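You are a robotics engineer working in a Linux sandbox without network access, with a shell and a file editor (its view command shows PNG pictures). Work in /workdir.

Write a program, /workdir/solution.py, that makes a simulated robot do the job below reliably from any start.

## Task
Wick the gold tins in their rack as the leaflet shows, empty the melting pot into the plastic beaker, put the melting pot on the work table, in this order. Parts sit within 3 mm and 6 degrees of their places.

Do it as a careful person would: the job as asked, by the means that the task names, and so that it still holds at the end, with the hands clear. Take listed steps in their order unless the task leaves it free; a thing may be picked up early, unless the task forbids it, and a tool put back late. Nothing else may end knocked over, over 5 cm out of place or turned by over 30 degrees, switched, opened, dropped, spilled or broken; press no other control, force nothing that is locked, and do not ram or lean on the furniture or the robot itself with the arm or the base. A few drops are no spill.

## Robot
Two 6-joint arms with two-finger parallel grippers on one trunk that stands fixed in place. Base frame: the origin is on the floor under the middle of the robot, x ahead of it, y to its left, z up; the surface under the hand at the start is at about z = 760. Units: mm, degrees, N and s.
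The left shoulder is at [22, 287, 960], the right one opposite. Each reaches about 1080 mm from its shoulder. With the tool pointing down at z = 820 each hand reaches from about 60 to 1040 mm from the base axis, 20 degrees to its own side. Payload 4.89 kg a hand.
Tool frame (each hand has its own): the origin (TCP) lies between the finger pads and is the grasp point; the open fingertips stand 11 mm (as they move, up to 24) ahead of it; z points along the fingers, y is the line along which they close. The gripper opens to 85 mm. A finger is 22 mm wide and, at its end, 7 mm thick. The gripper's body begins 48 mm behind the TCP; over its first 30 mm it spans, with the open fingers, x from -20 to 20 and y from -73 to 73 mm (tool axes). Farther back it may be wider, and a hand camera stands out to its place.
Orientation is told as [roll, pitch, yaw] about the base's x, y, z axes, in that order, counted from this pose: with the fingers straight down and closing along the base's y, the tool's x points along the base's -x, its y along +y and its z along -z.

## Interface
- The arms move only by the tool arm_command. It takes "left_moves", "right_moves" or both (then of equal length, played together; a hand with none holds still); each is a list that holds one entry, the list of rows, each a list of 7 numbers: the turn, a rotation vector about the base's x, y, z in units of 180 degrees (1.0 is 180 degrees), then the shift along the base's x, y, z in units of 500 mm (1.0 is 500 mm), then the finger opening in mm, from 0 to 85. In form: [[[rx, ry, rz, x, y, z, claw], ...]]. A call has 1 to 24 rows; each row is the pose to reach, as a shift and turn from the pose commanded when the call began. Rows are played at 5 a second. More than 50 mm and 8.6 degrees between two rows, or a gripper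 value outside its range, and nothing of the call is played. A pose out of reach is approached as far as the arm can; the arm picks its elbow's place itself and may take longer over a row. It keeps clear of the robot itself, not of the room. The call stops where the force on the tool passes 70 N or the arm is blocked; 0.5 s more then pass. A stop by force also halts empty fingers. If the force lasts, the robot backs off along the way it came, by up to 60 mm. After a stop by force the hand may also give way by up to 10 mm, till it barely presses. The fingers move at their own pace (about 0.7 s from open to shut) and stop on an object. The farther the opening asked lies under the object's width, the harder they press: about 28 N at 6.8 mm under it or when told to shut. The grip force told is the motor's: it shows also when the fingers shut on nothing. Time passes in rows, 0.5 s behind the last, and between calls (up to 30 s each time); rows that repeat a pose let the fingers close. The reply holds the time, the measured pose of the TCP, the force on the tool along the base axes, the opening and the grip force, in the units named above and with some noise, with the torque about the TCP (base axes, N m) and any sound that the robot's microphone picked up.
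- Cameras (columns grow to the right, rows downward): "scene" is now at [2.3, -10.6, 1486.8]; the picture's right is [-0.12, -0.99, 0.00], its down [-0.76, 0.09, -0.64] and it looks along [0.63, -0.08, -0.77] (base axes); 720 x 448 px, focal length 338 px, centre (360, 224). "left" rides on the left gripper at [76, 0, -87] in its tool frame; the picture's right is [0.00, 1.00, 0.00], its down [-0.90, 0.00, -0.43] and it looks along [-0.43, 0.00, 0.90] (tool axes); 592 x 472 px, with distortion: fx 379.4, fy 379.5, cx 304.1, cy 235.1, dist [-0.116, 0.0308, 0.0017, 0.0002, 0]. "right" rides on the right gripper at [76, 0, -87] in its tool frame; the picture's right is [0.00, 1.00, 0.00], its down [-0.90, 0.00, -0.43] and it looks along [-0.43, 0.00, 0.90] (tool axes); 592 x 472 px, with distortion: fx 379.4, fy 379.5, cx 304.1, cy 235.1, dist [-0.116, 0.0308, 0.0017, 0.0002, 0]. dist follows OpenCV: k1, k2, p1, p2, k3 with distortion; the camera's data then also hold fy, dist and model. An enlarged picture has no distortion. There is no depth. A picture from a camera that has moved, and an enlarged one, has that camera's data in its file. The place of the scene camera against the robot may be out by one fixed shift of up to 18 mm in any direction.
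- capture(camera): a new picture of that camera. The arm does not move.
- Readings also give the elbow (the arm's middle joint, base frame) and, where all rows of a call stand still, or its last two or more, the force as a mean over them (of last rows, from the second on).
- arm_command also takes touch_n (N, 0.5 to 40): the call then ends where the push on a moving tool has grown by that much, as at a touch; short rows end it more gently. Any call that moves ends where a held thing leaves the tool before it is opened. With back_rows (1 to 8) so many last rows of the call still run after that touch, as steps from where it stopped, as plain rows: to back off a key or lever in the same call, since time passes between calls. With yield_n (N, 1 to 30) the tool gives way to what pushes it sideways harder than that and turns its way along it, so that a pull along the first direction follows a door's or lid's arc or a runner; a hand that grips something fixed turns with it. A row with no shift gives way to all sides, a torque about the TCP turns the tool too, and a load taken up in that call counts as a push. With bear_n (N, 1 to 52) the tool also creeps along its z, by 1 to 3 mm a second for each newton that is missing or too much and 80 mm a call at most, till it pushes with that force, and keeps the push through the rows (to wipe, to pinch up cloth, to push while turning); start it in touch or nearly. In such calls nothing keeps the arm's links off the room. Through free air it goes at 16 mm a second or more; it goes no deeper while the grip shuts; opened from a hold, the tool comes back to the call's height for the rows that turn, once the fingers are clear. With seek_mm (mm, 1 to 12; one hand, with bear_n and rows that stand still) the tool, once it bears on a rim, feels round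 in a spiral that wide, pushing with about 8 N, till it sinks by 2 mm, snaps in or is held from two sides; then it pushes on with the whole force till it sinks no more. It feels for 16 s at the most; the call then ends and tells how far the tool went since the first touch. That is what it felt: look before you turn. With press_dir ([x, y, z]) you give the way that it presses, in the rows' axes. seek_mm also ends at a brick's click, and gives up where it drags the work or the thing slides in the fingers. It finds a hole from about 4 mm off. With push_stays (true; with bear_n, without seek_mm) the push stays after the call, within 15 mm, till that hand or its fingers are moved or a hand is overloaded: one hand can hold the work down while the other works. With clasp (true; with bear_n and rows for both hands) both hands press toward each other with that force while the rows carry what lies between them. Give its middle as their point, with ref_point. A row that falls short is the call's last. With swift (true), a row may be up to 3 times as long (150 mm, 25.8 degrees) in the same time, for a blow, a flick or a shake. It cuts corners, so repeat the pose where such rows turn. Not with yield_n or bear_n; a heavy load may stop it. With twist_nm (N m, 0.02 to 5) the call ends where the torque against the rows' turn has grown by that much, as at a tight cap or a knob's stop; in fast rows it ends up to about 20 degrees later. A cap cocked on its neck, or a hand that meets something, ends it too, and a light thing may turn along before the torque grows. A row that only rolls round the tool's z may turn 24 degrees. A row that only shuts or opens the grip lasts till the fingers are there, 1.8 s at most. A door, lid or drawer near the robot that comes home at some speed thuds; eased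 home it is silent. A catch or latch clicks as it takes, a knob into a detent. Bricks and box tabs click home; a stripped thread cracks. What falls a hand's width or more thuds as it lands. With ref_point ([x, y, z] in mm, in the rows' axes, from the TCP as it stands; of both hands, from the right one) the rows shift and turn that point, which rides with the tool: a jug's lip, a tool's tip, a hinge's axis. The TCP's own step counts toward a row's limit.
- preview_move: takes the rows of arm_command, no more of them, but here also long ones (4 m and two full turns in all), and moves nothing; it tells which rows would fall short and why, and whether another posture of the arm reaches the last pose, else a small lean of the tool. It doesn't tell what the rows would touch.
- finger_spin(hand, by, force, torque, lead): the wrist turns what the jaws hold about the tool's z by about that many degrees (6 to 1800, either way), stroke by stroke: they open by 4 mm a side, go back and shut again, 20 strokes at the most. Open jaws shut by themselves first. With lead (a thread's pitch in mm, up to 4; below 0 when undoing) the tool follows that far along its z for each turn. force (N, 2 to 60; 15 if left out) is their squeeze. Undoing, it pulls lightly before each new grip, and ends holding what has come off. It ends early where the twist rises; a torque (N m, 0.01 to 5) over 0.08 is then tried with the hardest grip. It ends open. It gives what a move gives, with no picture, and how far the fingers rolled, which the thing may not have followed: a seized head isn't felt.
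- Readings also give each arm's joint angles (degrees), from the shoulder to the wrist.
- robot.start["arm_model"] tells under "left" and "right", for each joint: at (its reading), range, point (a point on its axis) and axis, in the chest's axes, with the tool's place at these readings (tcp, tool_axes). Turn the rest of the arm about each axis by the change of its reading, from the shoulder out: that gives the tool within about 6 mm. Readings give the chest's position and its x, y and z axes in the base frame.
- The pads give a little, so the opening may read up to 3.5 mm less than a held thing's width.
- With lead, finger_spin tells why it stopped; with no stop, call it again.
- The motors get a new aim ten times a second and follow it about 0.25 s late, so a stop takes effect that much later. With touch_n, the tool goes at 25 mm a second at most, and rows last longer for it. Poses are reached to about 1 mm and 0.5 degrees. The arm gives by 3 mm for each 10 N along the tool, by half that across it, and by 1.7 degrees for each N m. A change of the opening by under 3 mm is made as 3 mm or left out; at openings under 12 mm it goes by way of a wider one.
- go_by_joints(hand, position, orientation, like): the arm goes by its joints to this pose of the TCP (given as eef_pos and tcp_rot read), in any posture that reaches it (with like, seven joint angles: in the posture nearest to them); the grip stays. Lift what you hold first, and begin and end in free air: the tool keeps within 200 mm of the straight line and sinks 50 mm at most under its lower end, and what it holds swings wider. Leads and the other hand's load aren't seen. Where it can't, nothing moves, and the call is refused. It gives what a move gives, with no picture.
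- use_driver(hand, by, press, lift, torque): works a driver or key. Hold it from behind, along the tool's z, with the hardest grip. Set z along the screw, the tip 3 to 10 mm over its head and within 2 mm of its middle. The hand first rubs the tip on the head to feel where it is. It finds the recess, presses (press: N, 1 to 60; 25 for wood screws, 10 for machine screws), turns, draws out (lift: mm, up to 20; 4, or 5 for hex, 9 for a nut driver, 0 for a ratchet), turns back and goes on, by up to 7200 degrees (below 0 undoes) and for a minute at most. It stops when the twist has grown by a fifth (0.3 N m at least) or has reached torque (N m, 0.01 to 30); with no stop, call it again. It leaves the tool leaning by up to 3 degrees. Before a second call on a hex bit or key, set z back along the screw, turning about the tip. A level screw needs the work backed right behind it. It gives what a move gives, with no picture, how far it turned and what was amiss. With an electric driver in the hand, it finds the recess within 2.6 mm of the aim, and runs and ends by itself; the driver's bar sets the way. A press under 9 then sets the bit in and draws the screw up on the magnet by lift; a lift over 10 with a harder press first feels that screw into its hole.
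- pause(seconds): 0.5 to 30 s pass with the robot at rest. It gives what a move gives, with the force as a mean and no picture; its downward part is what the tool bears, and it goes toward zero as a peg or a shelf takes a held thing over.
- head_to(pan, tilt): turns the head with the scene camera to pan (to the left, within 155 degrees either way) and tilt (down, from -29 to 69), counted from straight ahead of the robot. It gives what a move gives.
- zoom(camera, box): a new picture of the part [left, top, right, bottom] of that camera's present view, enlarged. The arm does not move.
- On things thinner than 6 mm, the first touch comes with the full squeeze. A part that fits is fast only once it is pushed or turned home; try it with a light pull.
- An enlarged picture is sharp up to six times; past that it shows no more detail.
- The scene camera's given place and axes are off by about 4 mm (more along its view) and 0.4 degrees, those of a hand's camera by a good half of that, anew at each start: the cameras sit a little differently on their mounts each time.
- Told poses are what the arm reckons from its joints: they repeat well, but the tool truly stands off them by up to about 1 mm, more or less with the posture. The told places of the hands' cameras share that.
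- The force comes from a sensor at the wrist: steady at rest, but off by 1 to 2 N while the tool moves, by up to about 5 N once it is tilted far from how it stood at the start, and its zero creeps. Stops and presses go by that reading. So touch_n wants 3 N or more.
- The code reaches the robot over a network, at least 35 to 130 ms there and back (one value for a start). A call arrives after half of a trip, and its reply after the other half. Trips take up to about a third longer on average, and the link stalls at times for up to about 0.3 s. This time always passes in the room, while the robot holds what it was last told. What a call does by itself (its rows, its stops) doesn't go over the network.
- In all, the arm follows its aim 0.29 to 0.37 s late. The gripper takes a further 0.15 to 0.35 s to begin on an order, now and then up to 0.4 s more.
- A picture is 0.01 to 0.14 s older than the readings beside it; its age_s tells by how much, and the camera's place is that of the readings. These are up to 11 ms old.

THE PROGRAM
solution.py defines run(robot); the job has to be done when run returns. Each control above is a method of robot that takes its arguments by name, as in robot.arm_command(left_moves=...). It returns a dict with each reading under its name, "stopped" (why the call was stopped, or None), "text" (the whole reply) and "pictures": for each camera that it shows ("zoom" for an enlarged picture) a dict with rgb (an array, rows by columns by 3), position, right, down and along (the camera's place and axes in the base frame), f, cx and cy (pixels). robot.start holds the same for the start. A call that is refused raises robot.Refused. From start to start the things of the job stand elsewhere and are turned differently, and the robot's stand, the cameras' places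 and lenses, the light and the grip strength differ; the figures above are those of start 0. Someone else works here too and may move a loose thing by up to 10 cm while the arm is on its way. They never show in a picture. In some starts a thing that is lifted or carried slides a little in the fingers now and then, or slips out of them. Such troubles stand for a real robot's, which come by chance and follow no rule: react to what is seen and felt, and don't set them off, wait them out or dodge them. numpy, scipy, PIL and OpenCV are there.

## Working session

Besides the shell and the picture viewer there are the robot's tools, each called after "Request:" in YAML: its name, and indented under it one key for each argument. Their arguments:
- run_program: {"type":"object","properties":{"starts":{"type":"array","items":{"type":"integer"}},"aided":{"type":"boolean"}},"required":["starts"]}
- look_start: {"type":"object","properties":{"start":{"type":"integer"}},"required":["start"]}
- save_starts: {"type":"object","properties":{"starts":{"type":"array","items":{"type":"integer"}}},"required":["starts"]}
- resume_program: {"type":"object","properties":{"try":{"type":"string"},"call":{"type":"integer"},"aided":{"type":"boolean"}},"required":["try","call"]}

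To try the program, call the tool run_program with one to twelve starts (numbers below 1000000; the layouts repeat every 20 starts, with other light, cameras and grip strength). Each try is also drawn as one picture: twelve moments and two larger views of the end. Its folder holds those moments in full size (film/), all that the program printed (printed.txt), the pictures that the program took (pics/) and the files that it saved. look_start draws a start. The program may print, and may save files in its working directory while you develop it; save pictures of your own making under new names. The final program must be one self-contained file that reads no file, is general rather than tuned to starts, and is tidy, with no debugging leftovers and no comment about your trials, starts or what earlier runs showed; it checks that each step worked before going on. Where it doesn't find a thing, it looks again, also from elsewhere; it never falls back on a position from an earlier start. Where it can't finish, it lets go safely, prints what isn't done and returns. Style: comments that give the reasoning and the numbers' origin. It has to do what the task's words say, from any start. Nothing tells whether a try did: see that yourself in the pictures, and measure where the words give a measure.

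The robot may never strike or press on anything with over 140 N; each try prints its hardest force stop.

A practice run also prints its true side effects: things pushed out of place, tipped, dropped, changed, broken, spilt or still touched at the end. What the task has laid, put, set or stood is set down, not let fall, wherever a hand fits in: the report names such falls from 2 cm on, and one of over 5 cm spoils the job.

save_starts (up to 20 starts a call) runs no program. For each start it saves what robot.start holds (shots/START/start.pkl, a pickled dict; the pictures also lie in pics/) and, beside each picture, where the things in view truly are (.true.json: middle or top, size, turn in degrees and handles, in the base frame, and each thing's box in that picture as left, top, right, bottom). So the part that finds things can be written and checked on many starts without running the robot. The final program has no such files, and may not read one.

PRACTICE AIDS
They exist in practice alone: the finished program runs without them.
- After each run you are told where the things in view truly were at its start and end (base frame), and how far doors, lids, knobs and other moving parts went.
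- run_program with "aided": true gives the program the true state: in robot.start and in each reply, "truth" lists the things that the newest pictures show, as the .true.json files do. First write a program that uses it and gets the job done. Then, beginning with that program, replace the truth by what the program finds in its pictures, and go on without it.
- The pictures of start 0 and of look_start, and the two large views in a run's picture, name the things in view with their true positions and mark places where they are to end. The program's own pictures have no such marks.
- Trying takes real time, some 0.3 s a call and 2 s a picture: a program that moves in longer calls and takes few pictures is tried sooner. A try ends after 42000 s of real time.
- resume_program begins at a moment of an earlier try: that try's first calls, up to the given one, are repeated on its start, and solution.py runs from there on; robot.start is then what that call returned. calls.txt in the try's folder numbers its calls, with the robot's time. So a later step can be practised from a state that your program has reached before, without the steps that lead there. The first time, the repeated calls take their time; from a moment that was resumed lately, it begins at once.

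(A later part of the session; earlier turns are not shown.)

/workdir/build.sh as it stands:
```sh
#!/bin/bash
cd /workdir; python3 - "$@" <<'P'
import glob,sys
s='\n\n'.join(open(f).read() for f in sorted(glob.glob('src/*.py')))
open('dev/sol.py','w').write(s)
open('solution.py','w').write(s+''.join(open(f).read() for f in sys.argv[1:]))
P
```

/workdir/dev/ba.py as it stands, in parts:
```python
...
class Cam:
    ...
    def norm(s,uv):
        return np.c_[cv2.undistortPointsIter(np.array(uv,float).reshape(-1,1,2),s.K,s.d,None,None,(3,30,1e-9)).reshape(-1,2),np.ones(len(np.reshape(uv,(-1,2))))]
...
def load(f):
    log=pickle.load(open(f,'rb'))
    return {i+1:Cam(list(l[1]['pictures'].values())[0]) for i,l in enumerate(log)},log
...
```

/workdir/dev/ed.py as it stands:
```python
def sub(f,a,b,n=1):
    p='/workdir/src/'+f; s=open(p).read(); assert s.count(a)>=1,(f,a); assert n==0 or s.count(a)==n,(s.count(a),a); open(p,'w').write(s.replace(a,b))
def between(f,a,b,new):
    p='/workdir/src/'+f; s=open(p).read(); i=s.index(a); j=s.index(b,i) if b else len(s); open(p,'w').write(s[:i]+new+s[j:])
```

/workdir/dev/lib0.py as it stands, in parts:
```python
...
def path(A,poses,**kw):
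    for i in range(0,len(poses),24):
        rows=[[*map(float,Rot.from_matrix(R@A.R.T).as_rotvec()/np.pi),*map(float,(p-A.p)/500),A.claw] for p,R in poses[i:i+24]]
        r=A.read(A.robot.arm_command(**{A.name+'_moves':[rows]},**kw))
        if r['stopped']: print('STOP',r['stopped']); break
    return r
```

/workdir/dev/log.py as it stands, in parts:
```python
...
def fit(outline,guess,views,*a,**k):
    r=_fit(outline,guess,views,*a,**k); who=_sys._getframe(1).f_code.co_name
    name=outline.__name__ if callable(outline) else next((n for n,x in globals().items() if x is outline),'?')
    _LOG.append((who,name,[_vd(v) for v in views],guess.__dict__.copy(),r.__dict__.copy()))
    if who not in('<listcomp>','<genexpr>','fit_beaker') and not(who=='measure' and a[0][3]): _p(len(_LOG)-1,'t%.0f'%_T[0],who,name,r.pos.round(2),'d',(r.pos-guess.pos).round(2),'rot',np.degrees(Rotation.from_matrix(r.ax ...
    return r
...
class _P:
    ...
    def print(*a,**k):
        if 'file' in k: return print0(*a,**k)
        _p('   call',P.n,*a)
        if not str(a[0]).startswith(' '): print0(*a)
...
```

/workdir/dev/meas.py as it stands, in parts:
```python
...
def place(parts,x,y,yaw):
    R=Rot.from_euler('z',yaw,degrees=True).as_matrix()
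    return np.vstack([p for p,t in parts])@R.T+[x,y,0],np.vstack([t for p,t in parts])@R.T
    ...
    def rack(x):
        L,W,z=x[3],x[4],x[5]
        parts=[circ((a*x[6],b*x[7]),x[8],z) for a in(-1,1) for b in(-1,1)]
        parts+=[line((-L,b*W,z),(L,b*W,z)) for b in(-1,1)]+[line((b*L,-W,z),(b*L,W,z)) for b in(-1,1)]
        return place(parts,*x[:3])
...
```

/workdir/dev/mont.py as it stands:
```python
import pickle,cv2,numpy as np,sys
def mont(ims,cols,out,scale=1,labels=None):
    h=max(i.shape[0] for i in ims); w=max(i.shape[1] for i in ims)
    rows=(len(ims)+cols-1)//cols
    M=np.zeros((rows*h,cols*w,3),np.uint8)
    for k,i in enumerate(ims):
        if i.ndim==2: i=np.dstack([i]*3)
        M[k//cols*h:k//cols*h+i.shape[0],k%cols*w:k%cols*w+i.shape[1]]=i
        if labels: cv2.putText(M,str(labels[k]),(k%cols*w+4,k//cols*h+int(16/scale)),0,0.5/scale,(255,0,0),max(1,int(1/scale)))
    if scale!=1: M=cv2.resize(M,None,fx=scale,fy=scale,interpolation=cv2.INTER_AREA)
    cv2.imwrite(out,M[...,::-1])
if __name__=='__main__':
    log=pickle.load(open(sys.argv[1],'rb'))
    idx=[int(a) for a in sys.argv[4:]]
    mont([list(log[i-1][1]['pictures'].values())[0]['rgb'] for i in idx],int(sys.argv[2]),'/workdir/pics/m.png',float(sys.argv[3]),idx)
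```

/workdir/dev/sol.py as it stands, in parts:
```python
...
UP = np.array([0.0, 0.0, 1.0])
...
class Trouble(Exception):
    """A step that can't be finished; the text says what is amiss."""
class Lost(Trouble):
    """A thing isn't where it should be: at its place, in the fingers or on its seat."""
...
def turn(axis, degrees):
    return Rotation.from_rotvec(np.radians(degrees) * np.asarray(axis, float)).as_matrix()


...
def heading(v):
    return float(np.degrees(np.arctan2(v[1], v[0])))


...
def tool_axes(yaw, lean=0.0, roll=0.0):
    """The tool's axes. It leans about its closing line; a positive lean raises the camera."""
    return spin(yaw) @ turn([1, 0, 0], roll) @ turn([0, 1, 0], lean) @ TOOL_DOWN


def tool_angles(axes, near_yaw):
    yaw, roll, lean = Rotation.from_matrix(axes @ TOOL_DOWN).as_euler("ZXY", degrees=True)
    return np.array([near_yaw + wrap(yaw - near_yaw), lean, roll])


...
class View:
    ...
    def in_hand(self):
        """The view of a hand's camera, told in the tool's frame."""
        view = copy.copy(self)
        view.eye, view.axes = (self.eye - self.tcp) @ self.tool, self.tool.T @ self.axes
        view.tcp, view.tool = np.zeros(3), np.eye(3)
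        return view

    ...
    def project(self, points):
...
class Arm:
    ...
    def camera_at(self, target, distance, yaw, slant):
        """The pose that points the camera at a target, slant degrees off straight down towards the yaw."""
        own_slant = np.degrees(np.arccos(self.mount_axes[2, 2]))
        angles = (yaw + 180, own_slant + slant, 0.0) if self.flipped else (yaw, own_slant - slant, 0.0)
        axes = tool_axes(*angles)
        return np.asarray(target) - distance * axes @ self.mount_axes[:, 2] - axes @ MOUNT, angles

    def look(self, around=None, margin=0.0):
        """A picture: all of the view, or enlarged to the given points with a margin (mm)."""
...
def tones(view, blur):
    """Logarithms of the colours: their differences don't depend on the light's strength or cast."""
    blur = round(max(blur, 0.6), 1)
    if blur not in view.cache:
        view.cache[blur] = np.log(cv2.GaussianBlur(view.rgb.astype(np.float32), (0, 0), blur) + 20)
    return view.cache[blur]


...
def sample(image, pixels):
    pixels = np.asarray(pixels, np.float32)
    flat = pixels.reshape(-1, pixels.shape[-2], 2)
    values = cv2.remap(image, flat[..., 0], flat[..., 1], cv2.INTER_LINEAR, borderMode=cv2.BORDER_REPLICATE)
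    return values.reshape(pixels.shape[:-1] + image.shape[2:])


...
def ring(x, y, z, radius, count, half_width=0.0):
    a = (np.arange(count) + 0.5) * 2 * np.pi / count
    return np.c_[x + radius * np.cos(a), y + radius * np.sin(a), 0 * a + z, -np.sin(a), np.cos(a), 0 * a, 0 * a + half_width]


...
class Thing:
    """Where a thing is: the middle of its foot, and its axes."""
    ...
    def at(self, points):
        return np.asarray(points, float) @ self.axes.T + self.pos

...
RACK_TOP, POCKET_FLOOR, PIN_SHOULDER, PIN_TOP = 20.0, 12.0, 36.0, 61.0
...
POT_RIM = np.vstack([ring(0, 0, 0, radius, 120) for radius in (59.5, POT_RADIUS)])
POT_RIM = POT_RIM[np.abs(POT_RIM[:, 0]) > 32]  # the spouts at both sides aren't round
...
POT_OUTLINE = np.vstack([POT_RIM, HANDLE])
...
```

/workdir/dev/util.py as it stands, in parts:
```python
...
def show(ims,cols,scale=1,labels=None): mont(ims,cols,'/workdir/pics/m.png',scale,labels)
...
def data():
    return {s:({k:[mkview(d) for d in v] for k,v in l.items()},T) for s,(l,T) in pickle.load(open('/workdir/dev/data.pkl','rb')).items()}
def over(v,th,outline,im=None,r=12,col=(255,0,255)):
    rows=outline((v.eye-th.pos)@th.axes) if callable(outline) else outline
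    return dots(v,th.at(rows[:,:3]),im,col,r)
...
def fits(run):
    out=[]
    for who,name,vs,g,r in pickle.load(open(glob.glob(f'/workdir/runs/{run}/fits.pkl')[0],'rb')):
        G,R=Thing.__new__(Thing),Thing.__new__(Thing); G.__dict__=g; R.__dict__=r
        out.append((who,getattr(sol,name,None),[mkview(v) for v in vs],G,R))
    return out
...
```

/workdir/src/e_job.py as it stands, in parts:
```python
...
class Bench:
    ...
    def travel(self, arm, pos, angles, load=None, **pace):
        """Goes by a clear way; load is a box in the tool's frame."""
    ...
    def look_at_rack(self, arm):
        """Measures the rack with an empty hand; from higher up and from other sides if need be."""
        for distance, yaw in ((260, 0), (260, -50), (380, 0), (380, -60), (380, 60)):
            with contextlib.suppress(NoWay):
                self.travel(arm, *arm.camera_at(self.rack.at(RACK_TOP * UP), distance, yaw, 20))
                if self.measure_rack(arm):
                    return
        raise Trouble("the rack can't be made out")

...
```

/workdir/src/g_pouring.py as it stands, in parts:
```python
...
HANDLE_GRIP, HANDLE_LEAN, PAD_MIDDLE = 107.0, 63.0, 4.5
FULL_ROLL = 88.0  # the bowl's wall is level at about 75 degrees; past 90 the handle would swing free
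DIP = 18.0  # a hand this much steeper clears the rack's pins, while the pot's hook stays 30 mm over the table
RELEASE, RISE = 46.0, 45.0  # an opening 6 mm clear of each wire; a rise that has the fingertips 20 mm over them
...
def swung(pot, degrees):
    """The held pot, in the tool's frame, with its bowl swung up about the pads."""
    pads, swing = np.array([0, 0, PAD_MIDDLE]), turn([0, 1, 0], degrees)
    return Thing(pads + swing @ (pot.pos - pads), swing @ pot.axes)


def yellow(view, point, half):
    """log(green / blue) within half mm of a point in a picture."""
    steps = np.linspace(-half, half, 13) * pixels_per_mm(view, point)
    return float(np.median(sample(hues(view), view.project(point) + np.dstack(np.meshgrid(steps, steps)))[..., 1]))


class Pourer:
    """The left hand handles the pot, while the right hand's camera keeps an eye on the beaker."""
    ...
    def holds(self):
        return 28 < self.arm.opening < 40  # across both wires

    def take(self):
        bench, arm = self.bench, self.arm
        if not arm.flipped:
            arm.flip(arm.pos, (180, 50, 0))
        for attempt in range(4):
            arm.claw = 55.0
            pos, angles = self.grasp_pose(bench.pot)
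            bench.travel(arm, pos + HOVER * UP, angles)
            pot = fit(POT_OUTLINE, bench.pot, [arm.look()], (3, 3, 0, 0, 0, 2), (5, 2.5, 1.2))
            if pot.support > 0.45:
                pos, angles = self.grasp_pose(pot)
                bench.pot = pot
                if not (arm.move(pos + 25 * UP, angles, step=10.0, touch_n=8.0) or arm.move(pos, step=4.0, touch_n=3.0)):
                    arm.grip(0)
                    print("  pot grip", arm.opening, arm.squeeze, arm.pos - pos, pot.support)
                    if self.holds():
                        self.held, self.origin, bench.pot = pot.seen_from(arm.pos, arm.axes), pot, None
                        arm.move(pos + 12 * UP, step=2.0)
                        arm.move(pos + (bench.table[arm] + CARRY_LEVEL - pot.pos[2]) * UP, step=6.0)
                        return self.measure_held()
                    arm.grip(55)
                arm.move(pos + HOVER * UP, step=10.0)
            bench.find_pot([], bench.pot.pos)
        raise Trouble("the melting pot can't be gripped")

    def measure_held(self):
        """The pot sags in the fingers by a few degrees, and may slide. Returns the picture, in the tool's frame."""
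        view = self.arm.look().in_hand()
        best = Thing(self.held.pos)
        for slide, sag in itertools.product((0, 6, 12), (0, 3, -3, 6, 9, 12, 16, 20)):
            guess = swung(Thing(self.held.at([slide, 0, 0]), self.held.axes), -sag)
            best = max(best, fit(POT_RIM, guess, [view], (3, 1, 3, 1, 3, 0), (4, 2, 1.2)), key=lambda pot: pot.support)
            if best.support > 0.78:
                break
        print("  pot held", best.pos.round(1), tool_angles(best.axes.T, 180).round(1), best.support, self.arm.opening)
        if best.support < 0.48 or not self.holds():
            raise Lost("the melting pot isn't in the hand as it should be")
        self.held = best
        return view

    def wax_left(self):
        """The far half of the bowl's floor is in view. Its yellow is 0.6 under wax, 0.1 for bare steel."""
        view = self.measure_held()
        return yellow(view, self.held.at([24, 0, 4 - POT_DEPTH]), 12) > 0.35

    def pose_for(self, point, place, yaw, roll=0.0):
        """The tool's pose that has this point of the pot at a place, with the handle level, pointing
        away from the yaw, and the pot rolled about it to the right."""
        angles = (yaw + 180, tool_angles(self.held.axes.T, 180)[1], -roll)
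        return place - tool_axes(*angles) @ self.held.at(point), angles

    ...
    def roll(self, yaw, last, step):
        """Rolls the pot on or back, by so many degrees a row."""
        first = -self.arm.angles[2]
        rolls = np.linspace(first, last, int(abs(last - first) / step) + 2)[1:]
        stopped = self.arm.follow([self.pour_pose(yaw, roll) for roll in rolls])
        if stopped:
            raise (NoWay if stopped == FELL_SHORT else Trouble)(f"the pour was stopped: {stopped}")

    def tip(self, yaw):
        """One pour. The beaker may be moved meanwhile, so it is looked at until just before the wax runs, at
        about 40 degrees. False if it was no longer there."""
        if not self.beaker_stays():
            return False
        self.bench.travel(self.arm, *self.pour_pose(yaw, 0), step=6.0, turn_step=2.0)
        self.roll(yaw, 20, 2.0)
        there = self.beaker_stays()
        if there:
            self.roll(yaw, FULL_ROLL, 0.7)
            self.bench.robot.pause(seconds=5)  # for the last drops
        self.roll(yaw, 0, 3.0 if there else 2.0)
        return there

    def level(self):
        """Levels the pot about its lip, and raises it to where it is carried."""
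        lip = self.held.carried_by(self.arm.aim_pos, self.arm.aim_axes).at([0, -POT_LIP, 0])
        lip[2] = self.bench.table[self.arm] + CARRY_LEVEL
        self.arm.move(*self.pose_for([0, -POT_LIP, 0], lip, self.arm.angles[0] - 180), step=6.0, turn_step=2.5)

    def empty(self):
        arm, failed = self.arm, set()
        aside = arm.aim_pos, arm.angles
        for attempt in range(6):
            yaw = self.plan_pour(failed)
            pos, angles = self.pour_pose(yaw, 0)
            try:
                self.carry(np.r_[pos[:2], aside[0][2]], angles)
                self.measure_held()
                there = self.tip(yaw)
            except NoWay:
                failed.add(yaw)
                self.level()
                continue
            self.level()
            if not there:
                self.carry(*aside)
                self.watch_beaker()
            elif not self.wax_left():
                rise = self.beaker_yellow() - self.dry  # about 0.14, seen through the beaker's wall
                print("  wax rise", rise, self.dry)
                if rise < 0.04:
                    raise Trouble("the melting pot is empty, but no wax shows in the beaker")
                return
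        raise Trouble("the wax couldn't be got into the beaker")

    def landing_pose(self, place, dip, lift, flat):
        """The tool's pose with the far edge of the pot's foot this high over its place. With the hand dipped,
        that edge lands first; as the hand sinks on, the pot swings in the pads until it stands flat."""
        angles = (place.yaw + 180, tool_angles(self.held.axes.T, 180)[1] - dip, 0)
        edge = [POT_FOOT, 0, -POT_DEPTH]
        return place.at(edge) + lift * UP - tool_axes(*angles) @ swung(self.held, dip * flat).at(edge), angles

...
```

View /workdir/pics/m.png

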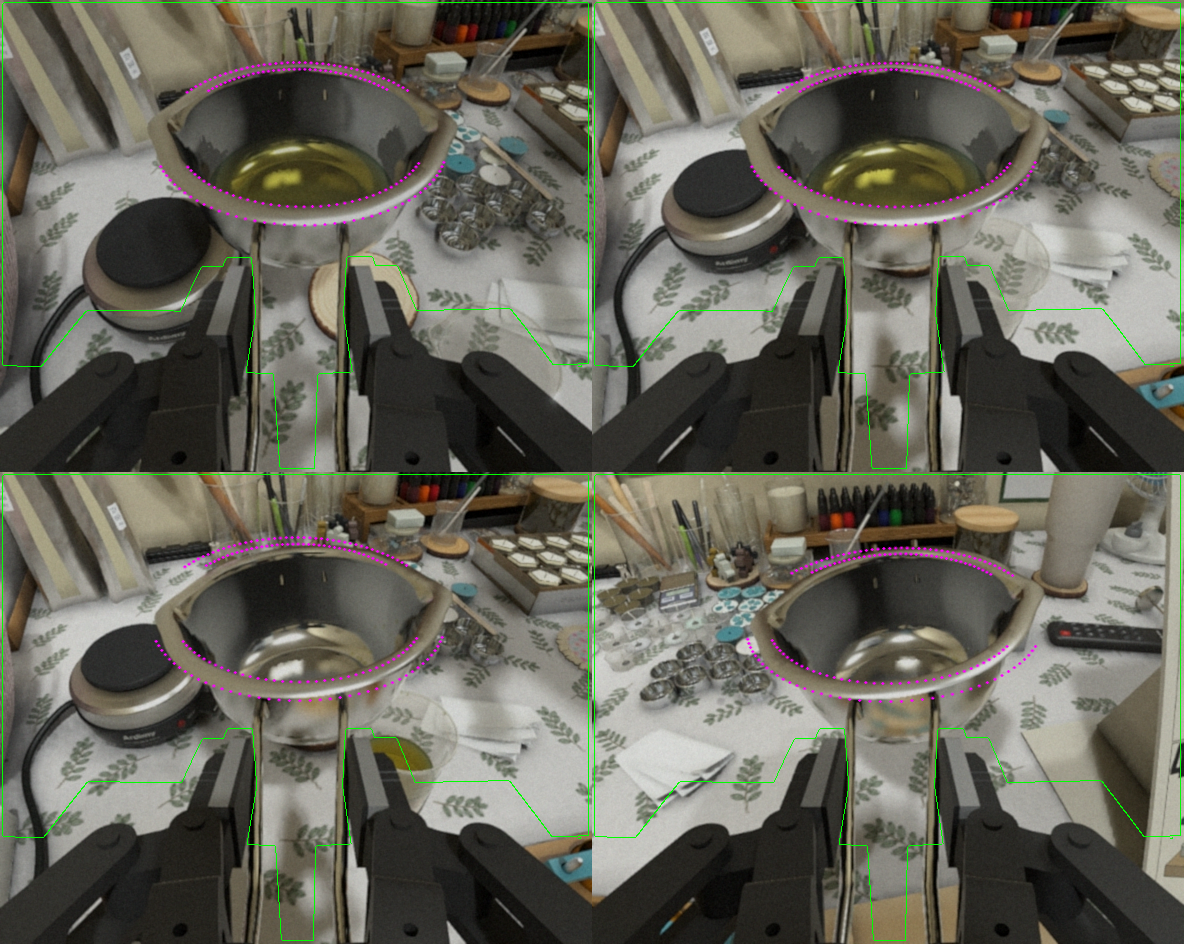

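```bash
cd /workdir/dev; cat > /tmp/e3.py <<'E'
import sys; sys.path.insert(0,'/workdir/dev')
from ed import *
f='g_pouring.py'
between(f,"    def measure_held(self):","    def wax_left(self):",'''    def measure_held(self):
        """The pot sags in the fingers by a few degrees, and may slide along its handle or twist about it.
        Returns the picture, in the tool's frame."""
        view = self.arm.look().in_hand()
        best = Thing(self.held.pos)
        for sag, slide, twist in itertools.product((0, 3, -3, 6, 10, 15, 20), (0, 6, 12), (0, -10, 10)):
            guess = swung(Thing(self.held.at([slide, 0, 0]), self.held.axes @ turn([1, 0, 0], twist)), -sag)
            best = max(best, fit(POT_RIM, guess, [view], (3, 1, 3, 2, 3, 4), (4, 2, 1.2)), key=lambda pot: pot.support)
            if best.support > 0.78:
                break
        print("  pot held", best.pos.round(1), tool_angles(best.axes.T, 180).round(1), best.support, self.arm.opening)
        if best.support < 0.48 or not self.holds():
            raise Lost("the melting pot isn't in the hand as it should be")
        # A round rim tells no yaw; the pads keep the handle in their plane.
        self.held = Thing(best.pos, tool_axes(180, *tool_angles(best.axes.T, 180)[1:]).T)
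        return view

    def attitude(self):
        """The tool's lean and roll that have the held pot level."""
        return tool_angles(self.held.axes.T, 180)[1:]

''')
sub(f,'''        angles = (yaw + 180, tool_angles(self.held.axes.T, 180)[1], -roll)
''','''        angles = np.r_[yaw + 180, self.attitude() - [0, roll]]
''')
sub(f,'''        angles = (place.yaw + 180, tool_angles(self.held.axes.T, 180)[1] - dip, 0)
''','''        angles = np.r_[place.yaw + 180, self.attitude() - [dip, 0]]
''')
sub(f,'''        first = -self.arm.angles[2]
''','''        first = self.attitude()[1] - self.arm.angles[2]
''')
sub(f,'''            self.roll(yaw, FULL_ROLL, 0.7)
''','''            self.measure_held()
            self.roll(yaw, min(FULL_ROLL, MOST_ROLL + self.attitude()[1]), 0.7)
''')
sub(f,'''FULL_ROLL = 88.0  # the bowl's wall is level at about 75 degrees; past 90 the handle would swing free
''','''FULL_ROLL = 88.0  # of the pot, whose wall is level at about 75 degrees
MOST_ROLL = 91.0  # of the hand; further over, the handle would swing free
''')
sub(f,'''                    raise Trouble("the melting pot is empty, but no wax shows in the beaker")
                return
''','''                    raise Trouble("the melting pot is empty, but no wax shows in the beaker")
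                return
            elif MOST_ROLL + self.attitude()[1] < FULL_ROLL - 5:
                raise Lost("the melting pot has twisted too far to be emptied")
''')
f='e_job.py'
sub(f,'''        for distance, yaw in ((260, 0), (260, -50), (380, 0), (380, -60), (380, 60)):
            with contextlib.suppress(NoWay):
                self.travel(arm, *arm.camera_at(self.rack.at(RACK_TOP * UP), distance, yaw, 20))
''','''        away = heading(self.rack.pos - arm.shoulder)
        for stand in ((260, 0, 20), (260, -50, 20), (330, away, 35), (380, 0, 20), (380, -60, 20), (420, away, 45)):
            with contextlib.suppress(NoWay):
                self.travel(arm, *arm.camera_at(self.rack.at(RACK_TOP * UP), *stand))
''')
E
python3 /tmp/e3.py; cd ..; ./build.sh dev/log.py; cd dev; cat > t50.py <<'E'
from util import *
import time,sys,types
def test(run):
    F=fits(run); raw=pickle.load(open(f'/workdir/runs/{run}/fits.pkl','rb'))
    seen=[];p=Pourer.__new__(Pourer); p.held=None
    for i,(f,r) in enumerate(zip(F,raw)):
        if f[0]=='take': p.held=None
        if f[0]=='measure_held' and r[1]=='POT_RIM':
            key=f[2][0].rgb[::20,::20].sum()
            if key in seen: continue
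            seen.append(key); v=f[2][0]
            if p.held is None: p.held=f[3]
            p.arm=types.SimpleNamespace(look=lambda v=v:types.SimpleNamespace(in_hand=lambda:v),opening=33.)
            t0=time.time()
            try: p.measure_held()
            except Lost as e: print('LOST')
            print('     ',i,'%.1fs'%(time.time()-t0))
for run in sys.argv[1:]: print(run); test(run)
E
python3 t50.py 032_start213 031_start9 031_start3 031_start106 | paste - - | cut -c1-150 | head -60
```

```text
032_start213	  pot held [ 45.2   0.5 100. ] [180.2  67.1   0.1] 0.84375 33.0
      463 0.3s	  pot held [44.5  0.2 99.9] [180.4  67.5   1.4] 0.675 33.0
      465 1.7s	  pot held [ 44.3  -0.4 101. ] [179.9  67.2   1.1] 0.6875 33.0
      508 1.7s	  pot held [ 39.8   0.5 102.3] [179.1  70.6  -2.2] 0.61875 33.0
      534 1.7s	  pot held [ 40.4  -0.4 102. ] [179.2  70.6  -5.2] 0.58125 33.0
      558 1.7s	  pot held [ 36.3   1.5 108.1] [180.   73.3 -14.9] 0.625 33.0
      582 1.7s	  pot held [46.2  1.5 99.7] [180.3  66.2   0.3] 0.80625 33.0
      608 0.3s	  pot held [46.1  1.6 99.6] [180.   66.3   0.1] 0.78125 33.0
      610 0.0s	031_start9
  pot held [46.9  1.1 98.8] [180.1  66.3  -0.1] 0.8625 33.0	      86 0.3s
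  pot held [46.9  1.1 98.6] [180.   66.3  -0. ] 0.89375 33.0	      88 0.0s
  pot held [ 43.5   1.5 104.7] [179.7  67.9  -0.9] 0.78125 33.0	      91 0.4s
  pot held [ 44.    2.1 104.1] [179.6  67.5  -2.1] 0.875 33.0	      101 0.0s
031_start3	  pot held [47.4  0.1 98.7] [180.   66.7   0.1] 0.875 33.0
      68 0.3s	  pot held [47.5  0.2 98.1] [180.1  66.8   0.3] 0.85 33.0
      70 0.0s	  pot held [ 39.   -0.  108.7] [179.8  71.   -0.3] 0.7125 33.0
      73 1.7s	  pot held [ 55.3  -2.5 104.9] [179.8  63.9  -0. ] 0.86875 33.0
      98 0.1s	  pot held [ 54.1  -1.7 107.2] [180.4  63.6   1.1] 0.78125 33.0
      107 0.0s	031_start106
  pot held [46.7  0.5 99.7] [179.9  66.4  -0.3] 0.8875 33.0	      61 0.3s
  pot held [46.9  0.7 98.7] [180.   66.6  -0.4] 0.88125 33.0	      63 0.0s
  pot held [46.9  0.7 98.6] [180.   66.7  -0.3] 0.80625 33.0	      66 0.0s
  pot held [47.5  1.2 99.4] [180.2  65.8  -0.1] 0.85 33.0	      68 0.3s
  pot held [ 40.5  -0.4 107.1] [179.9  70.   -0.5] 0.725 33.0	      70 1.6s
```

```bash
cd /workdir/dev; grep -n "^def fit(" -A52 ../src/b_vision.py; cat > t51.py <<'E'
from util import *
F=fits('032_start213'); ims=[]
base=F[463][4]; rng=np.random.default_rng(0)
for i in (508,534,558,582):
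    v=F[i][2][0]; R=[]
    for k in range(150):
        g=swung(Thing(base.at([rng.uniform(-3,14),rng.uniform(-5,5),0]),base.axes@turn([1,0,0],rng.uniform(-25,10))),-rng.uniform(-3,10))
        R.append(fit(POT_RIM,g,[v],(5,5,5,8,8,8),(4,2,1.2)))
    R.sort(key=lambda t:-t.support)
    for t in R[:3]: print(i,t.pos.round(1),tool_angles(t.axes.T,180).round(1),round(t.support,2))
    ims.append(over(v,R[0],POT_OUTLINE,r=10)[30:330,120:480])
show(ims,2,1.7)
E
python3 t51.py
```

```text
227:def fit(outline, guess, views, leeway, reaches=(3, 1.5, 0.8), faint=0.03):
228-    """Moves a thing until its outline lies on the pictures' edges.
229-
230-    leeway says how far the guess may be out: mm along x, y, z and degrees about them; 0 holds
231-    that value. outline is an array, or a function of the camera's place in the thing's frame.
232-    """
233-    leeway = np.array(leeway, float)
234-    free = leeway > 0
235-
236-    def moved(values):
237-        change = np.zeros(6)
238-        change[free] = values
239-        return Thing(guess.pos + change[:3], Rotation.from_rotvec(np.radians(change[3:])).as_matrix() @ guess.axes)
240-
241-    values = np.zeros(free.sum())
242-    for reach in reaches:
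243-        thing, marks, in_view = moved(values), [], 0
244-        for view in views:
245-            rows = outline((view.eye - thing.pos) @ thing.axes) if callable(outline) else outline
246-            edge, across, visible, found = edges_near(view, thing.at(rows[:, :3]), rows[:, 3:6] @ thing.axes.T,
247-                                                      rows[:, 6], reach, faint)
248-            in_view += max(visible.sum(), 0.25 * len(rows))
249-            scale = pixels_per_mm(view, thing.pos)
250-            marks.append((view, rows[found, :3], edge[found], across[found] / (0.6 + 0.1 * scale)))
251-
252-        def misses(values):
253-            thing = moved(values)
254-            gaps = [((view.project(thing.at(points)) - edge) * across).sum(1) for view, points, edge, across in marks]
255-            return np.r_[tamed(np.concatenate(gaps), max(0.7, reach / 2)), values / leeway[free]]
256-
257-        result = least_squares(misses, values, max_nfev=12)
258-        values = result.x
259-    thing = moved(values)
260-    thing.support = float((np.abs(result.fun[:-len(values)]) < tamed(1.3, max(0.7, reach / 2))).sum() / in_view)
261-    return thing
262-
263-
264-# ---------------------------------------------------------------- matched points
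265-
266-def features(view):
267-    if "features" not in view.cache:
268-        points, marks = cv2.SIFT_create(2500, contrastThreshold=0.025).detectAndCompute(
269-            cv2.cvtColor(view.rgb, cv2.COLOR_RGB2GRAY), open_view(view).astype(np.uint8))
270-        # OpenCV's SIFT tells its places a quarter of a pixel too far right and down.
271-        view.cache["features"] = np.array([p.pt for p in points]).reshape(-1, 2) - 0.25, marks
272-    return view.cache["features"]
273-
274-
275-def matches(views):
276-    """For each pair of pictures: their numbers and the pixels that look alike."""
277-    pairs = []
278-    for i, j in itertools.combinations(range(len(views)), 2):
279-        (first, marks_first), (second, marks_second) = features(views[i]), features(views[j])
508 [ 44.6  -0.1 100.1] [180.6  67.3   1. ] 0.74
508 [44.1  2.3 98.5] [180.1  69.   -2. ] 0.7
508 [ 47.1   3.3 105. ] [180.3  69.7   1.5] 0.6
534 [44.9  3.4 94.6] [180.3  69.9  -7.7] 0.64
534 [ 39.4   1.5 101.2] [180.4  72.2  -4. ] 0.62
534 [45.7  1.6 97.9] [180.2  67.   -7.5] 0.62
558 [ 42.3  -0.6 100.8] [179.9  69.   -7.7] 0.64
558 [ 38.5   2.2 109.5] [180.1  69.5  -5.8] 0.57
558 [ 36.7  -4.4 102.8] [180.3  73.5  -4.7] 0.57
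582 [ 37.1   3.1 104.9] [181.1  73.3 -14.6] 0.66
582 [ 40.6  -0.7 101.4] [185.   69.1 -10.9] 0.66
582 [ 38.   -2.5 101.5] [181.   71.9 -11.4] 0.59
```

View /workdir/pics/m.png

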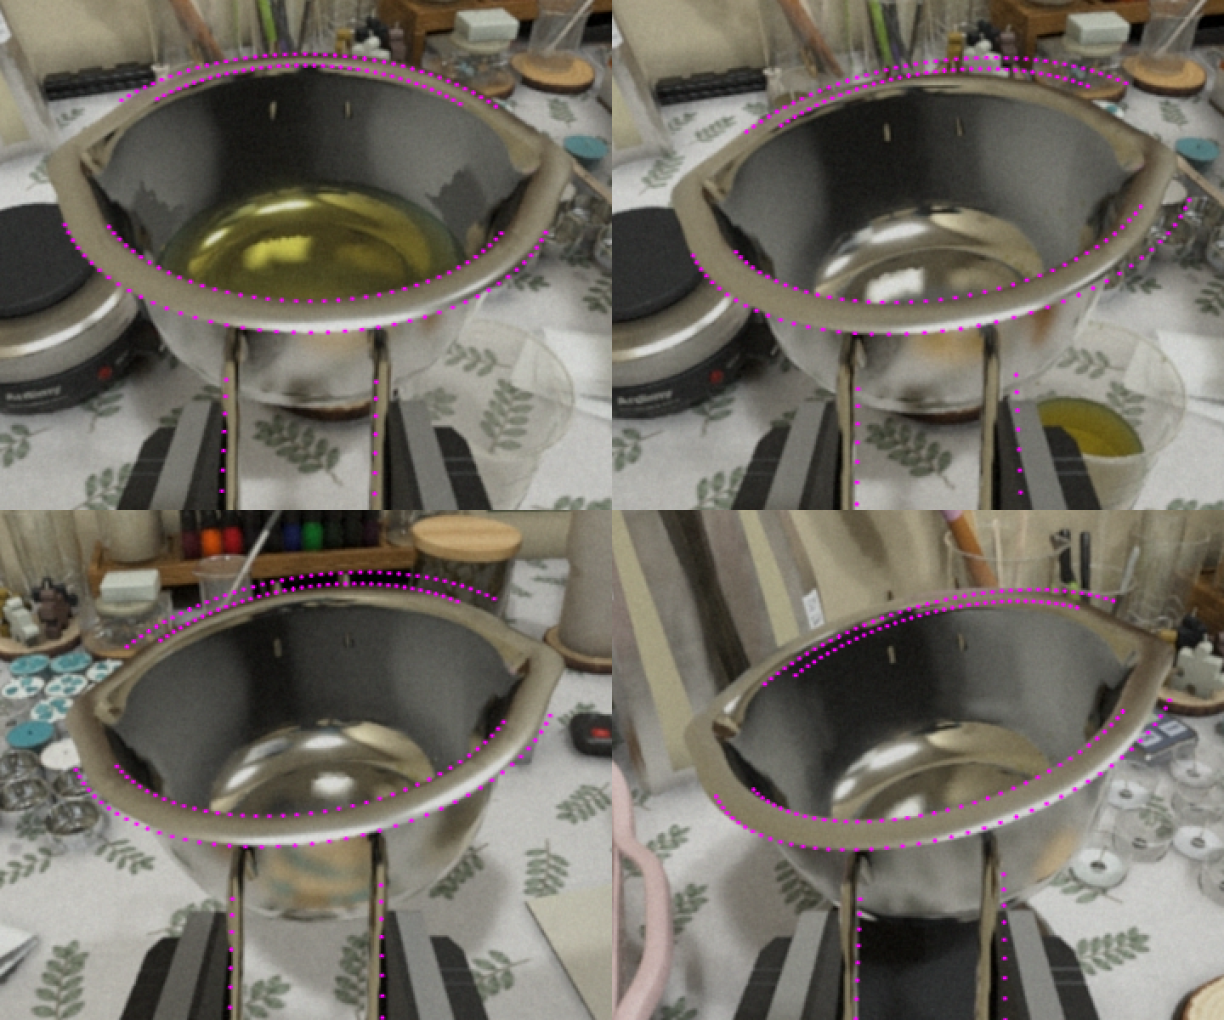

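```bash
cd /workdir; sed -n 1,226p src/b_vision.py
```

```text
# ---------------------------------------------------------------- picture tools

def finger_boxes(opening):
    """Boxes round the fingers and their links, as (low corner, high corner) in the tool's frame."""
    tip, gap = fingertip(opening), max(opening, 0) / 2
    boxes = [((-11, gap, tip - 38), (11, gap + 7, tip)),
             ((-11, gap + 5, tip - 42), (11, gap + 14, tip - 6)),
             ((-18, gap + 2, tip - 60), (18, gap + 34, tip - 39)),
             ((-20, max(gap - 12, 0), -92), (20, 74, tip - 60))]
    return [box for low, high in boxes
            for box in ((low, high), ((low[0], -high[1], low[2]), (high[0], -low[1], high[2])))]


def open_view(view):
    """1 where a picture shows the room, 0 at its border and where the hand's own fingers are."""
    if "open" not in view.cache:
        mask = np.zeros(view.rgb.shape[:2], np.float32)
        mask[3:-3, 3:-3] = 1
        if view.tcp is not None:
            for low, high in finger_boxes(view.opening):
                sides = [np.linspace(a - 0.7, b + 0.7, 4) for a, b in zip(low, high)]
                blank(mask, view, np.stack(np.meshgrid(*sides), -1).reshape(-1, 3) @ view.tool.T + view.tcp)
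        view.cache["open"] = mask
    return view.cache["open"]


def blank(mask, view, points):
    """Takes what a body with these corners hides out of a picture's mask."""
    cv2.fillConvexPoly(mask, cv2.convexHull(view.project(points).astype(np.int32)), 0)


def tones(view, blur):
    """Logarithms of the colours: their differences don't depend on the light's strength or cast."""
    blur = round(max(blur, 0.6), 1)
    if blur not in view.cache:
        view.cache[blur] = np.log(cv2.GaussianBlur(view.rgb.astype(np.float32), (0, 0), blur) + 20)
    return view.cache[blur]


def hues(view):
    """Per pixel log(red / green) and log(green / blue), counted from the white of the cloth."""
    if "hues" not in view.cache:
        logs = np.log(cv2.GaussianBlur(view.rgb.astype(np.float32), (0, 0), 0.8) + 6)
        ratios = logs[..., :2] - logs[..., 1:]
        pale = (logs[..., 1] > np.percentile(logs[..., 1], 50)) & (np.abs(ratios).max(-1) < 0.22)
        view.cache["hues"] = ratios - (np.median(ratios[pale], 0) if pale.mean() > 0.05 else 0)
    return view.cache["hues"]


def sample(image, pixels):
    pixels = np.asarray(pixels, np.float32)
    flat = pixels.reshape(-1, pixels.shape[-2], 2)
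    values = cv2.remap(image, flat[..., 0], flat[..., 1], cv2.INTER_LINEAR, borderMode=cv2.BORDER_REPLICATE)
    return values.reshape(pixels.shape[:-1] + image.shape[2:])


def pixels_per_mm(view, point):
    return view.f[0] / max(float(view.depth(point)), 40.0)


class Grid:
    """A level raster over the table: rows go with x, columns with y."""

    def __init__(self, middle, half, cell):
        self.middle, self.cell = np.array(middle[:2], float), cell
        counts = np.ceil(np.broadcast_to(half, 2) / cell)
        self.xy = np.stack(np.meshgrid(*[m + cell * np.arange(-n, n + 1) for m, n in zip(self.middle, counts)],
                                       indexing="ij"), -1)

    def pixels(self, view, z):
        return view.project(np.dstack([self.xy, np.full(self.xy.shape[:2], z)]))

    def stamp(self, points, weights):
        """A kernel that sums a map over these points, which are given from a thing's middle."""
        half = int(np.abs(points).max() / self.cell) + 2
        kernel = np.zeros((2 * half + 1, 2 * half + 1), np.float32)
        np.add.at(kernel, tuple(np.round(points / self.cell + half).astype(int).T), weights)
        return kernel


def summed(image, kernel):
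    return cv2.filter2D(image, -1, kernel, borderType=cv2.BORDER_CONSTANT)


def edge_field(image, seen, faint):
    """A picture's edges as (cos, sin) of twice their direction.

    Twice the direction makes light-to-dark and dark-to-light alike. All edges much stronger
    than faint count the same, so the cloth's bold print averages out along an outline.
    """
    dx, dy = (cv2.Sobel(image, cv2.CV_32F, *order, scale=1 / 8) for order in ((0, 1), (1, 0)))
    xx, yy, xy = (cv2.GaussianBlur((a * b).mean(-1), (0, 0), 0.7) for a, b in ((dx, dx), (dy, dy), (dx, dy)))
    weight = seen / (xx + yy + faint ** 2)
    return (xx - yy) * weight, 2 * xy * weight


def edge_map(view, grid, z, faint):
    """The edges as seen from above at height z, and what is in view."""
    pixels = grid.pixels(view, z)
    image = sample(tones(view, 0.45 * grid.cell * pixels_per_mm(view, np.r_[grid.middle, z])), pixels)
    seen = (sample(open_view(view), pixels) > 0.99).astype(np.float32)
    return *edge_field(image, seen, faint), seen


# An outline is an array of rows (x, y, z, three of its direction, half width). A half width
# of 0 is a plain edge; otherwise it is a wire or a thin wall with an edge on either side.

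def ring(x, y, z, radius, count, half_width=0.0):
    a = (np.arange(count) + 0.5) * 2 * np.pi / count
    return np.c_[x + radius * np.cos(a), y + radius * np.sin(a), 0 * a + z, -np.sin(a), np.cos(a), 0 * a, 0 * a + half_width]


def stroke(start, end, count, half_width=0.0):
    start, end = np.array(start, float), np.array(end, float)
    points = start + np.outer((np.arange(count) + 0.5) / count, end - start)
    return np.c_[points, np.tile(unit(end - start), (count, 1)), np.full(count, half_width)]


def oblong(x, y, z, spacing):
    corners = [np.array(c, float) for c in ((x, y, z), (-x, y, z), (-x, -y, z), (x, -y, z))]
    return np.vstack([stroke(a, b, int(np.linalg.norm(b - a) / spacing) + 2)
                      for a, b in zip(corners, corners[1:] + corners[:1])])


class Thing:
    """Where a thing is: the middle of its foot, and its axes."""

    def __init__(self, pos, axes=None, support=0.0):
        self.pos = np.array(pos, float)
        self.axes = np.eye(3) if axes is None else axes
        self.support = support  # the share of its outline that the pictures bear out

    @property
    def yaw(self):
        return heading(self.axes[:, 0])

    @property
    def tilt(self):
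        return float(np.degrees(np.arccos(np.clip(self.axes[2, 2], -1, 1))))

    def at(self, points):
        return np.asarray(points, float) @ self.axes.T + self.pos

    def seen_from(self, pos, axes):
        return Thing((self.pos - pos) @ axes, axes.T @ self.axes, self.support)

    def carried_by(self, pos, axes):
        return Thing(pos + axes @ self.pos, axes @ self.axes, self.support)


def outline_scores(views, grid, outline, foot, yaws=(0,), faint=0.012):
    """For each yaw, a map of how well a level outline fits the edges with the thing's foot at that height."""
    levels = [(outline[outline[:, 2] == z], [edge_map(view, grid, foot + z, faint) for view in views])
              for z in np.unique(outline[:, 2])]
    levels = [(part, np.sum(maps, 0)) for part, maps in levels]
    scores = []
    for yaw in yaws:
        total = seen = 0
        for part, (cos, sin, visible) in levels:
            points = (part[:, :3] @ spin(yaw).T)[:, :2]
            twice = 2 * (np.arctan2(part[:, 4], part[:, 3]) + np.radians(yaw + 90))
            total = total + summed(cos, grid.stamp(points, np.cos(twice))) + summed(sin, grid.stamp(points, np.sin(twice)))
            seen = seen + summed(visible, grid.stamp(points, np.ones(len(part))))
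        scores.append(total / np.maximum(seen, 0.7 * len(outline) * len(views)))
    return np.array(scores)


def agreement(outline, thing, view, shifts, blur, faint):
    """How well a picture's edges run along an outline, with the thing at each of these small shifts.

    Unlike a fit's support, this is near 0 in clutter, whose edges run every way. blur is in mm.
    """
    key = round(blur * pixels_per_mm(view, thing.pos), 1), faint
    if key not in view.cache:
        view.cache[key] = np.dstack(edge_field(tones(view, key[0]), open_view(view), faint))
    rows = outline((view.eye - thing.pos) @ thing.axes)
    pixels = view.project(thing.at(rows[:, :3]))
    twice = 2 * np.arctan2(*(view.project(thing.at(rows[:, :3] + rows[:, 3:6])) - pixels).T)
    edges = sample(view.cache[key], pixels + (view.project(thing.pos + shifts) - view.project(thing.pos))[:, None])
    return -(edges[..., 0] * np.cos(twice) + edges[..., 1] * np.sin(twice)).mean(1)


def slide_to_edges(outline, thing, views, shifts, blur, faint):
    """The thing at the shift that agrees best with the pictures."""
    scores = np.mean([agreement(outline, thing, view, shifts, blur, faint) for view in views], 0)
    return Thing(thing.pos + shifts[scores.argmax()], thing.axes, float(scores.max()))


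def tamed(misses, scale):
    """Misses far beyond the scale count little more than those near it."""
    return np.sign(misses) * scale * np.sqrt(np.log1p((misses / scale) ** 2))


def edges_near(view, points, directions, half_widths, reach, faint):
    """Looks across an outline, up to reach mm to either side, for the edge that runs along it.

    Returns the pixel found for each point, the direction across, and whether it was in view and found.
    """
    scale = pixels_per_mm(view, points.mean(0))
    pixels = view.project(points)
    along = unit(view.project(points + 0.1 * directions) - pixels)
    across = along[:, ::-1] * [1, -1]
    image = tones(view, min(0.15 * scale, 1.5))
    span = max(reach * scale, 2.0)
    offsets = np.linspace(-span, span, 2 * int(min(span * 2, 40)) + 1)
    half = max(1.0, 0.2 * scale)
    length = max(1.5, 0.7 * scale)

    def contrast(shift):
        middle = pixels[:, None] + across[:, None] * (offsets + shift[:, None])[..., None]
        change = sum(sample(image, middle + (k * length * along + half * across)[:, None])
                     - sample(image, middle + (k * length * along - half * across)[:, None]) for k in (-1, 0, 1)) / 3
        return np.sqrt((change ** 2).mean(-1))

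    widths = half_widths * view.f[0] / np.maximum(view.depth(points), 40)
    strength = np.sqrt(contrast(-widths) * contrast(widths)) if widths.any() else contrast(widths)
    liking = np.sqrt(strength) * (1 - 0.4 * (offsets / span) ** 2)  # of two edges, rather the nearer
    liking[:, 1:-1] *= (strength[:, 1:-1] >= strength[:, :-2]) & (strength[:, 1:-1] >= strength[:, 2:])
    best = liking[:, 1:-1].argmax(1) + 1
    before, peak, after = (strength[np.arange(len(best)), best + k] for k in (-1, 0, 1))
    offset = offsets[best] + np.clip((before - after) / (2 * (before - 2 * peak + after) - 1e-9), -1, 1) * (offsets[1] - offsets[0])
    visible = sample(open_view(view), pixels[None])[0] > 0.99
    found = visible & (peak > faint) & (peak >= before) & (peak >= after)
    return pixels + across * offset[:, None], across, visible, found
```

```bash
cd /workdir/dev; cat > /tmp/e4.py <<'E'
import sys; sys.path.insert(0,'/workdir/dev')
from ed import *
f='g_pouring.py'
between(f,"    def measure_held(self):","        print(\"  pot held\"",'''    def measure_held(self):
        """The pot sags in the fingers by a few degrees, and may slide along its handle or twist about it.
        Returns the picture, in the tool's frame."""
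        view = self.arm.look().in_hand()
        best = max((fit(POT_RIM, guess, [view], (3, 2, 3, 2, 3, 3), (2.5, 1.2)) for guess in rim_guesses(view, self.held)),
                   key=lambda pot: pot.support)
''')
sub(f,'''def yellow(view''','''def rim_guesses(view, held):
    """The few poses near that of the held pot at which its bright rim best encloses the dark inside."""
    bright, dark = (ring(0, 0, 0, radius, 48)[:, :3] for radius in (62.5, 56.5))
    shifts = np.array(list(itertools.product(range(-4, 21, 2), (-2, 0, 2), range(-8, 9, 2)))) @ held.axes.T
    image, guesses = tones(view, 1.0).mean(-1), []
    for sag, twist in itertools.product(np.arange(-6, 22, 1.5), range(-18, 19, 3)):
        pot = swung(Thing(held.pos, held.axes @ turn([1, 0, 0], twist)), -sag)
        on_rim, inside = (sample(image, view.project(pot.at(points) + shifts[:, None])) for points in (bright, dark))
        scores = np.clip(on_rim - inside, -0.3, 0.8).mean(1)
        guesses.append(Thing(pot.pos + shifts[scores.argmax()], pot.axes, scores.max()))
    return sorted(guesses, key=lambda pot: -pot.support)[:6]


def yellow(view''')
E
python3 /tmp/e4.py; cd ..; ./build.sh dev/log.py; cd dev; cat > t50.py <<'E'
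from util import *
import time,sys,types,builtins
ims=[]
def test(run):
    F=fits(run); raw=pickle.load(open(f'/workdir/runs/{run}/fits.pkl','rb'))
    seen=[];p=Pourer.__new__(Pourer); p.held=None
    for i,(f,r) in enumerate(zip(F,raw)):
        if f[0]=='take': p.held=None
        if r[1]=='POT_RIM' and np.linalg.norm(f[3].pos)<300:
            key=f[2][0].rgb[::20,::20].sum()
            if key in seen: continue
            seen.append(key); v=f[2][0]
            if p.held is None: p.held=f[3]
            p.arm=types.SimpleNamespace(look=lambda v=v:types.SimpleNamespace(in_hand=lambda:v),opening=33.)
            t0=time.time()
            try: p.measure_held()
            except Lost as e: print('LOST')
            ims.append(over(v,p.held,POT_OUTLINE,r=10)[30:330,120:480])
for run in sys.argv[1:]: print(run); t0=time.time(); test(run); print(time.time()-t0)
show(ims[:12],4,.9)
E
python3 t50.py 032_start213 031_start9 031_start3 031_start106 | cut -c1-150 | head -60
```

```text
032_start213
  pot held [ 43.8   0.8 100.3] [180.1  69.   -0.3] 0.6375 33.0
  pot held [43.9  1.2 98.7] [180.1  69.1   0.2] 0.7 33.0
  pot held [43.8  1.  98.5] [180.   69.4  -0.1] 0.68125 33.0
  pot held [ 35.5  -1.9 106.4] [179.8  68.3  -6.8] 0.56875 33.0
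  pot held [ 37.3  -1.3 103.4] [179.9  72.2  -7.8] 0.54375 33.0
  pot held [ 35.9  -0.1 108.1] [179.9  72.6 -11.2] 0.68125 33.0
  pot held [45.1  2.3 98.6] [180.3  68.3   0.1] 0.61875 33.0
  pot held [44.8  1.1 98.9] [179.9  68.3  -0. ] 0.625 33.0
5.150048494338989
031_start9
  pot held [46.9  1.1 98.8] [180.1  66.3  -0.1] 0.86875 33.0
  pot held [45.4  1.2 99.7] [180.   67.6   0. ] 0.81875 33.0
  pot held [ 42.    4.9 100.8] [180.1  66.4   0.7] 0.5625 33.0
  pot held [ 43.    2.5 102.6] [180.   69.6  -2.1] 0.6875 33.0
2.411450147628784
031_start3
  pot held [45.8  0.1 99.9] [180.   68.3   0.1] 0.7375 33.0
  pot held [46.   0.4 98.4] [180.   68.6   0.2] 0.725 33.0
  pot held [ 40.7   1.9 100.5] [179.8  71.9   2. ] 0.61875 33.0
  pot held [ 53.8  -2.6 106.1] [179.8  65.4   0. ] 0.73125 33.0
  pot held [ 50.8  -0.5 107.5] [180.1  67.5   0.5] 0.70625 33.0
3.1446943283081055
031_start106
  pot held [46.7  0.5 99.8] [179.9  66.4  -0.3] 0.85625 33.0
  pot held [ 45.3   0.7 100.4] [179.9  67.6  -0.4] 0.7375 33.0
  pot held [45.3  0.8 99.7] [180.   67.9  -0.5] 0.7 33.0
  pot held [46.8  2.5 96.3] [180.2  68.2   0.1] 0.7 33.0
  pot held [43.3  0.2 95.3] [179.9  72.7  -0.4] 0.625 33.0
3.1652984619140625
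```

View /workdir/pics/m.png

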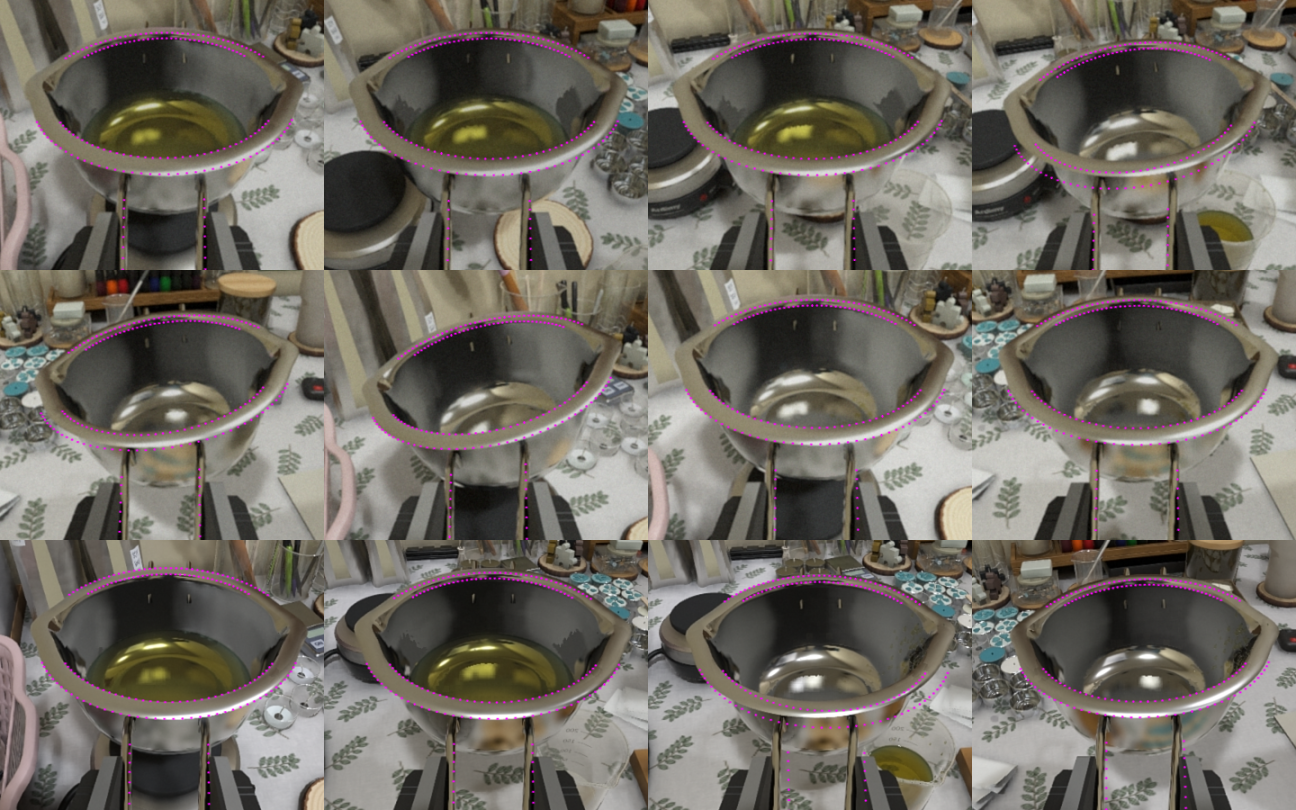

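```bash
cd /workdir/dev; cat > t52.py <<'E'
from util import *
ims=[]
for run,i in (('032_start213',463),('031_start9',86),('031_start106',61),('032_start213',608)):
    F=fits(run); 
    while F[i][4].support<.8: i+=1
    v,t=F[i][2][0],F[i][4]
    g=np.arange(-90,90,.3); P=np.stack(np.meshgrid(g[::-1],g[::-1],indexing='ij'),-1); P=np.dstack([P,0*P[...,0]])
    im=sample(v.rgb,v.project(t.at(P))).copy()
    for r in (59.5,69,76):
        for a in np.arange(0,360,5): cv2.circle(im,(int(300+r/.3*np.cos(np.radians(a))),int(300+r/.3*np.sin(np.radians(a)))),1+(a%30==0),(255,0,255),-1)
    ims.append(im)
show(ims,2,1)
E
python3 t52.py
```

```text
(no output)
```

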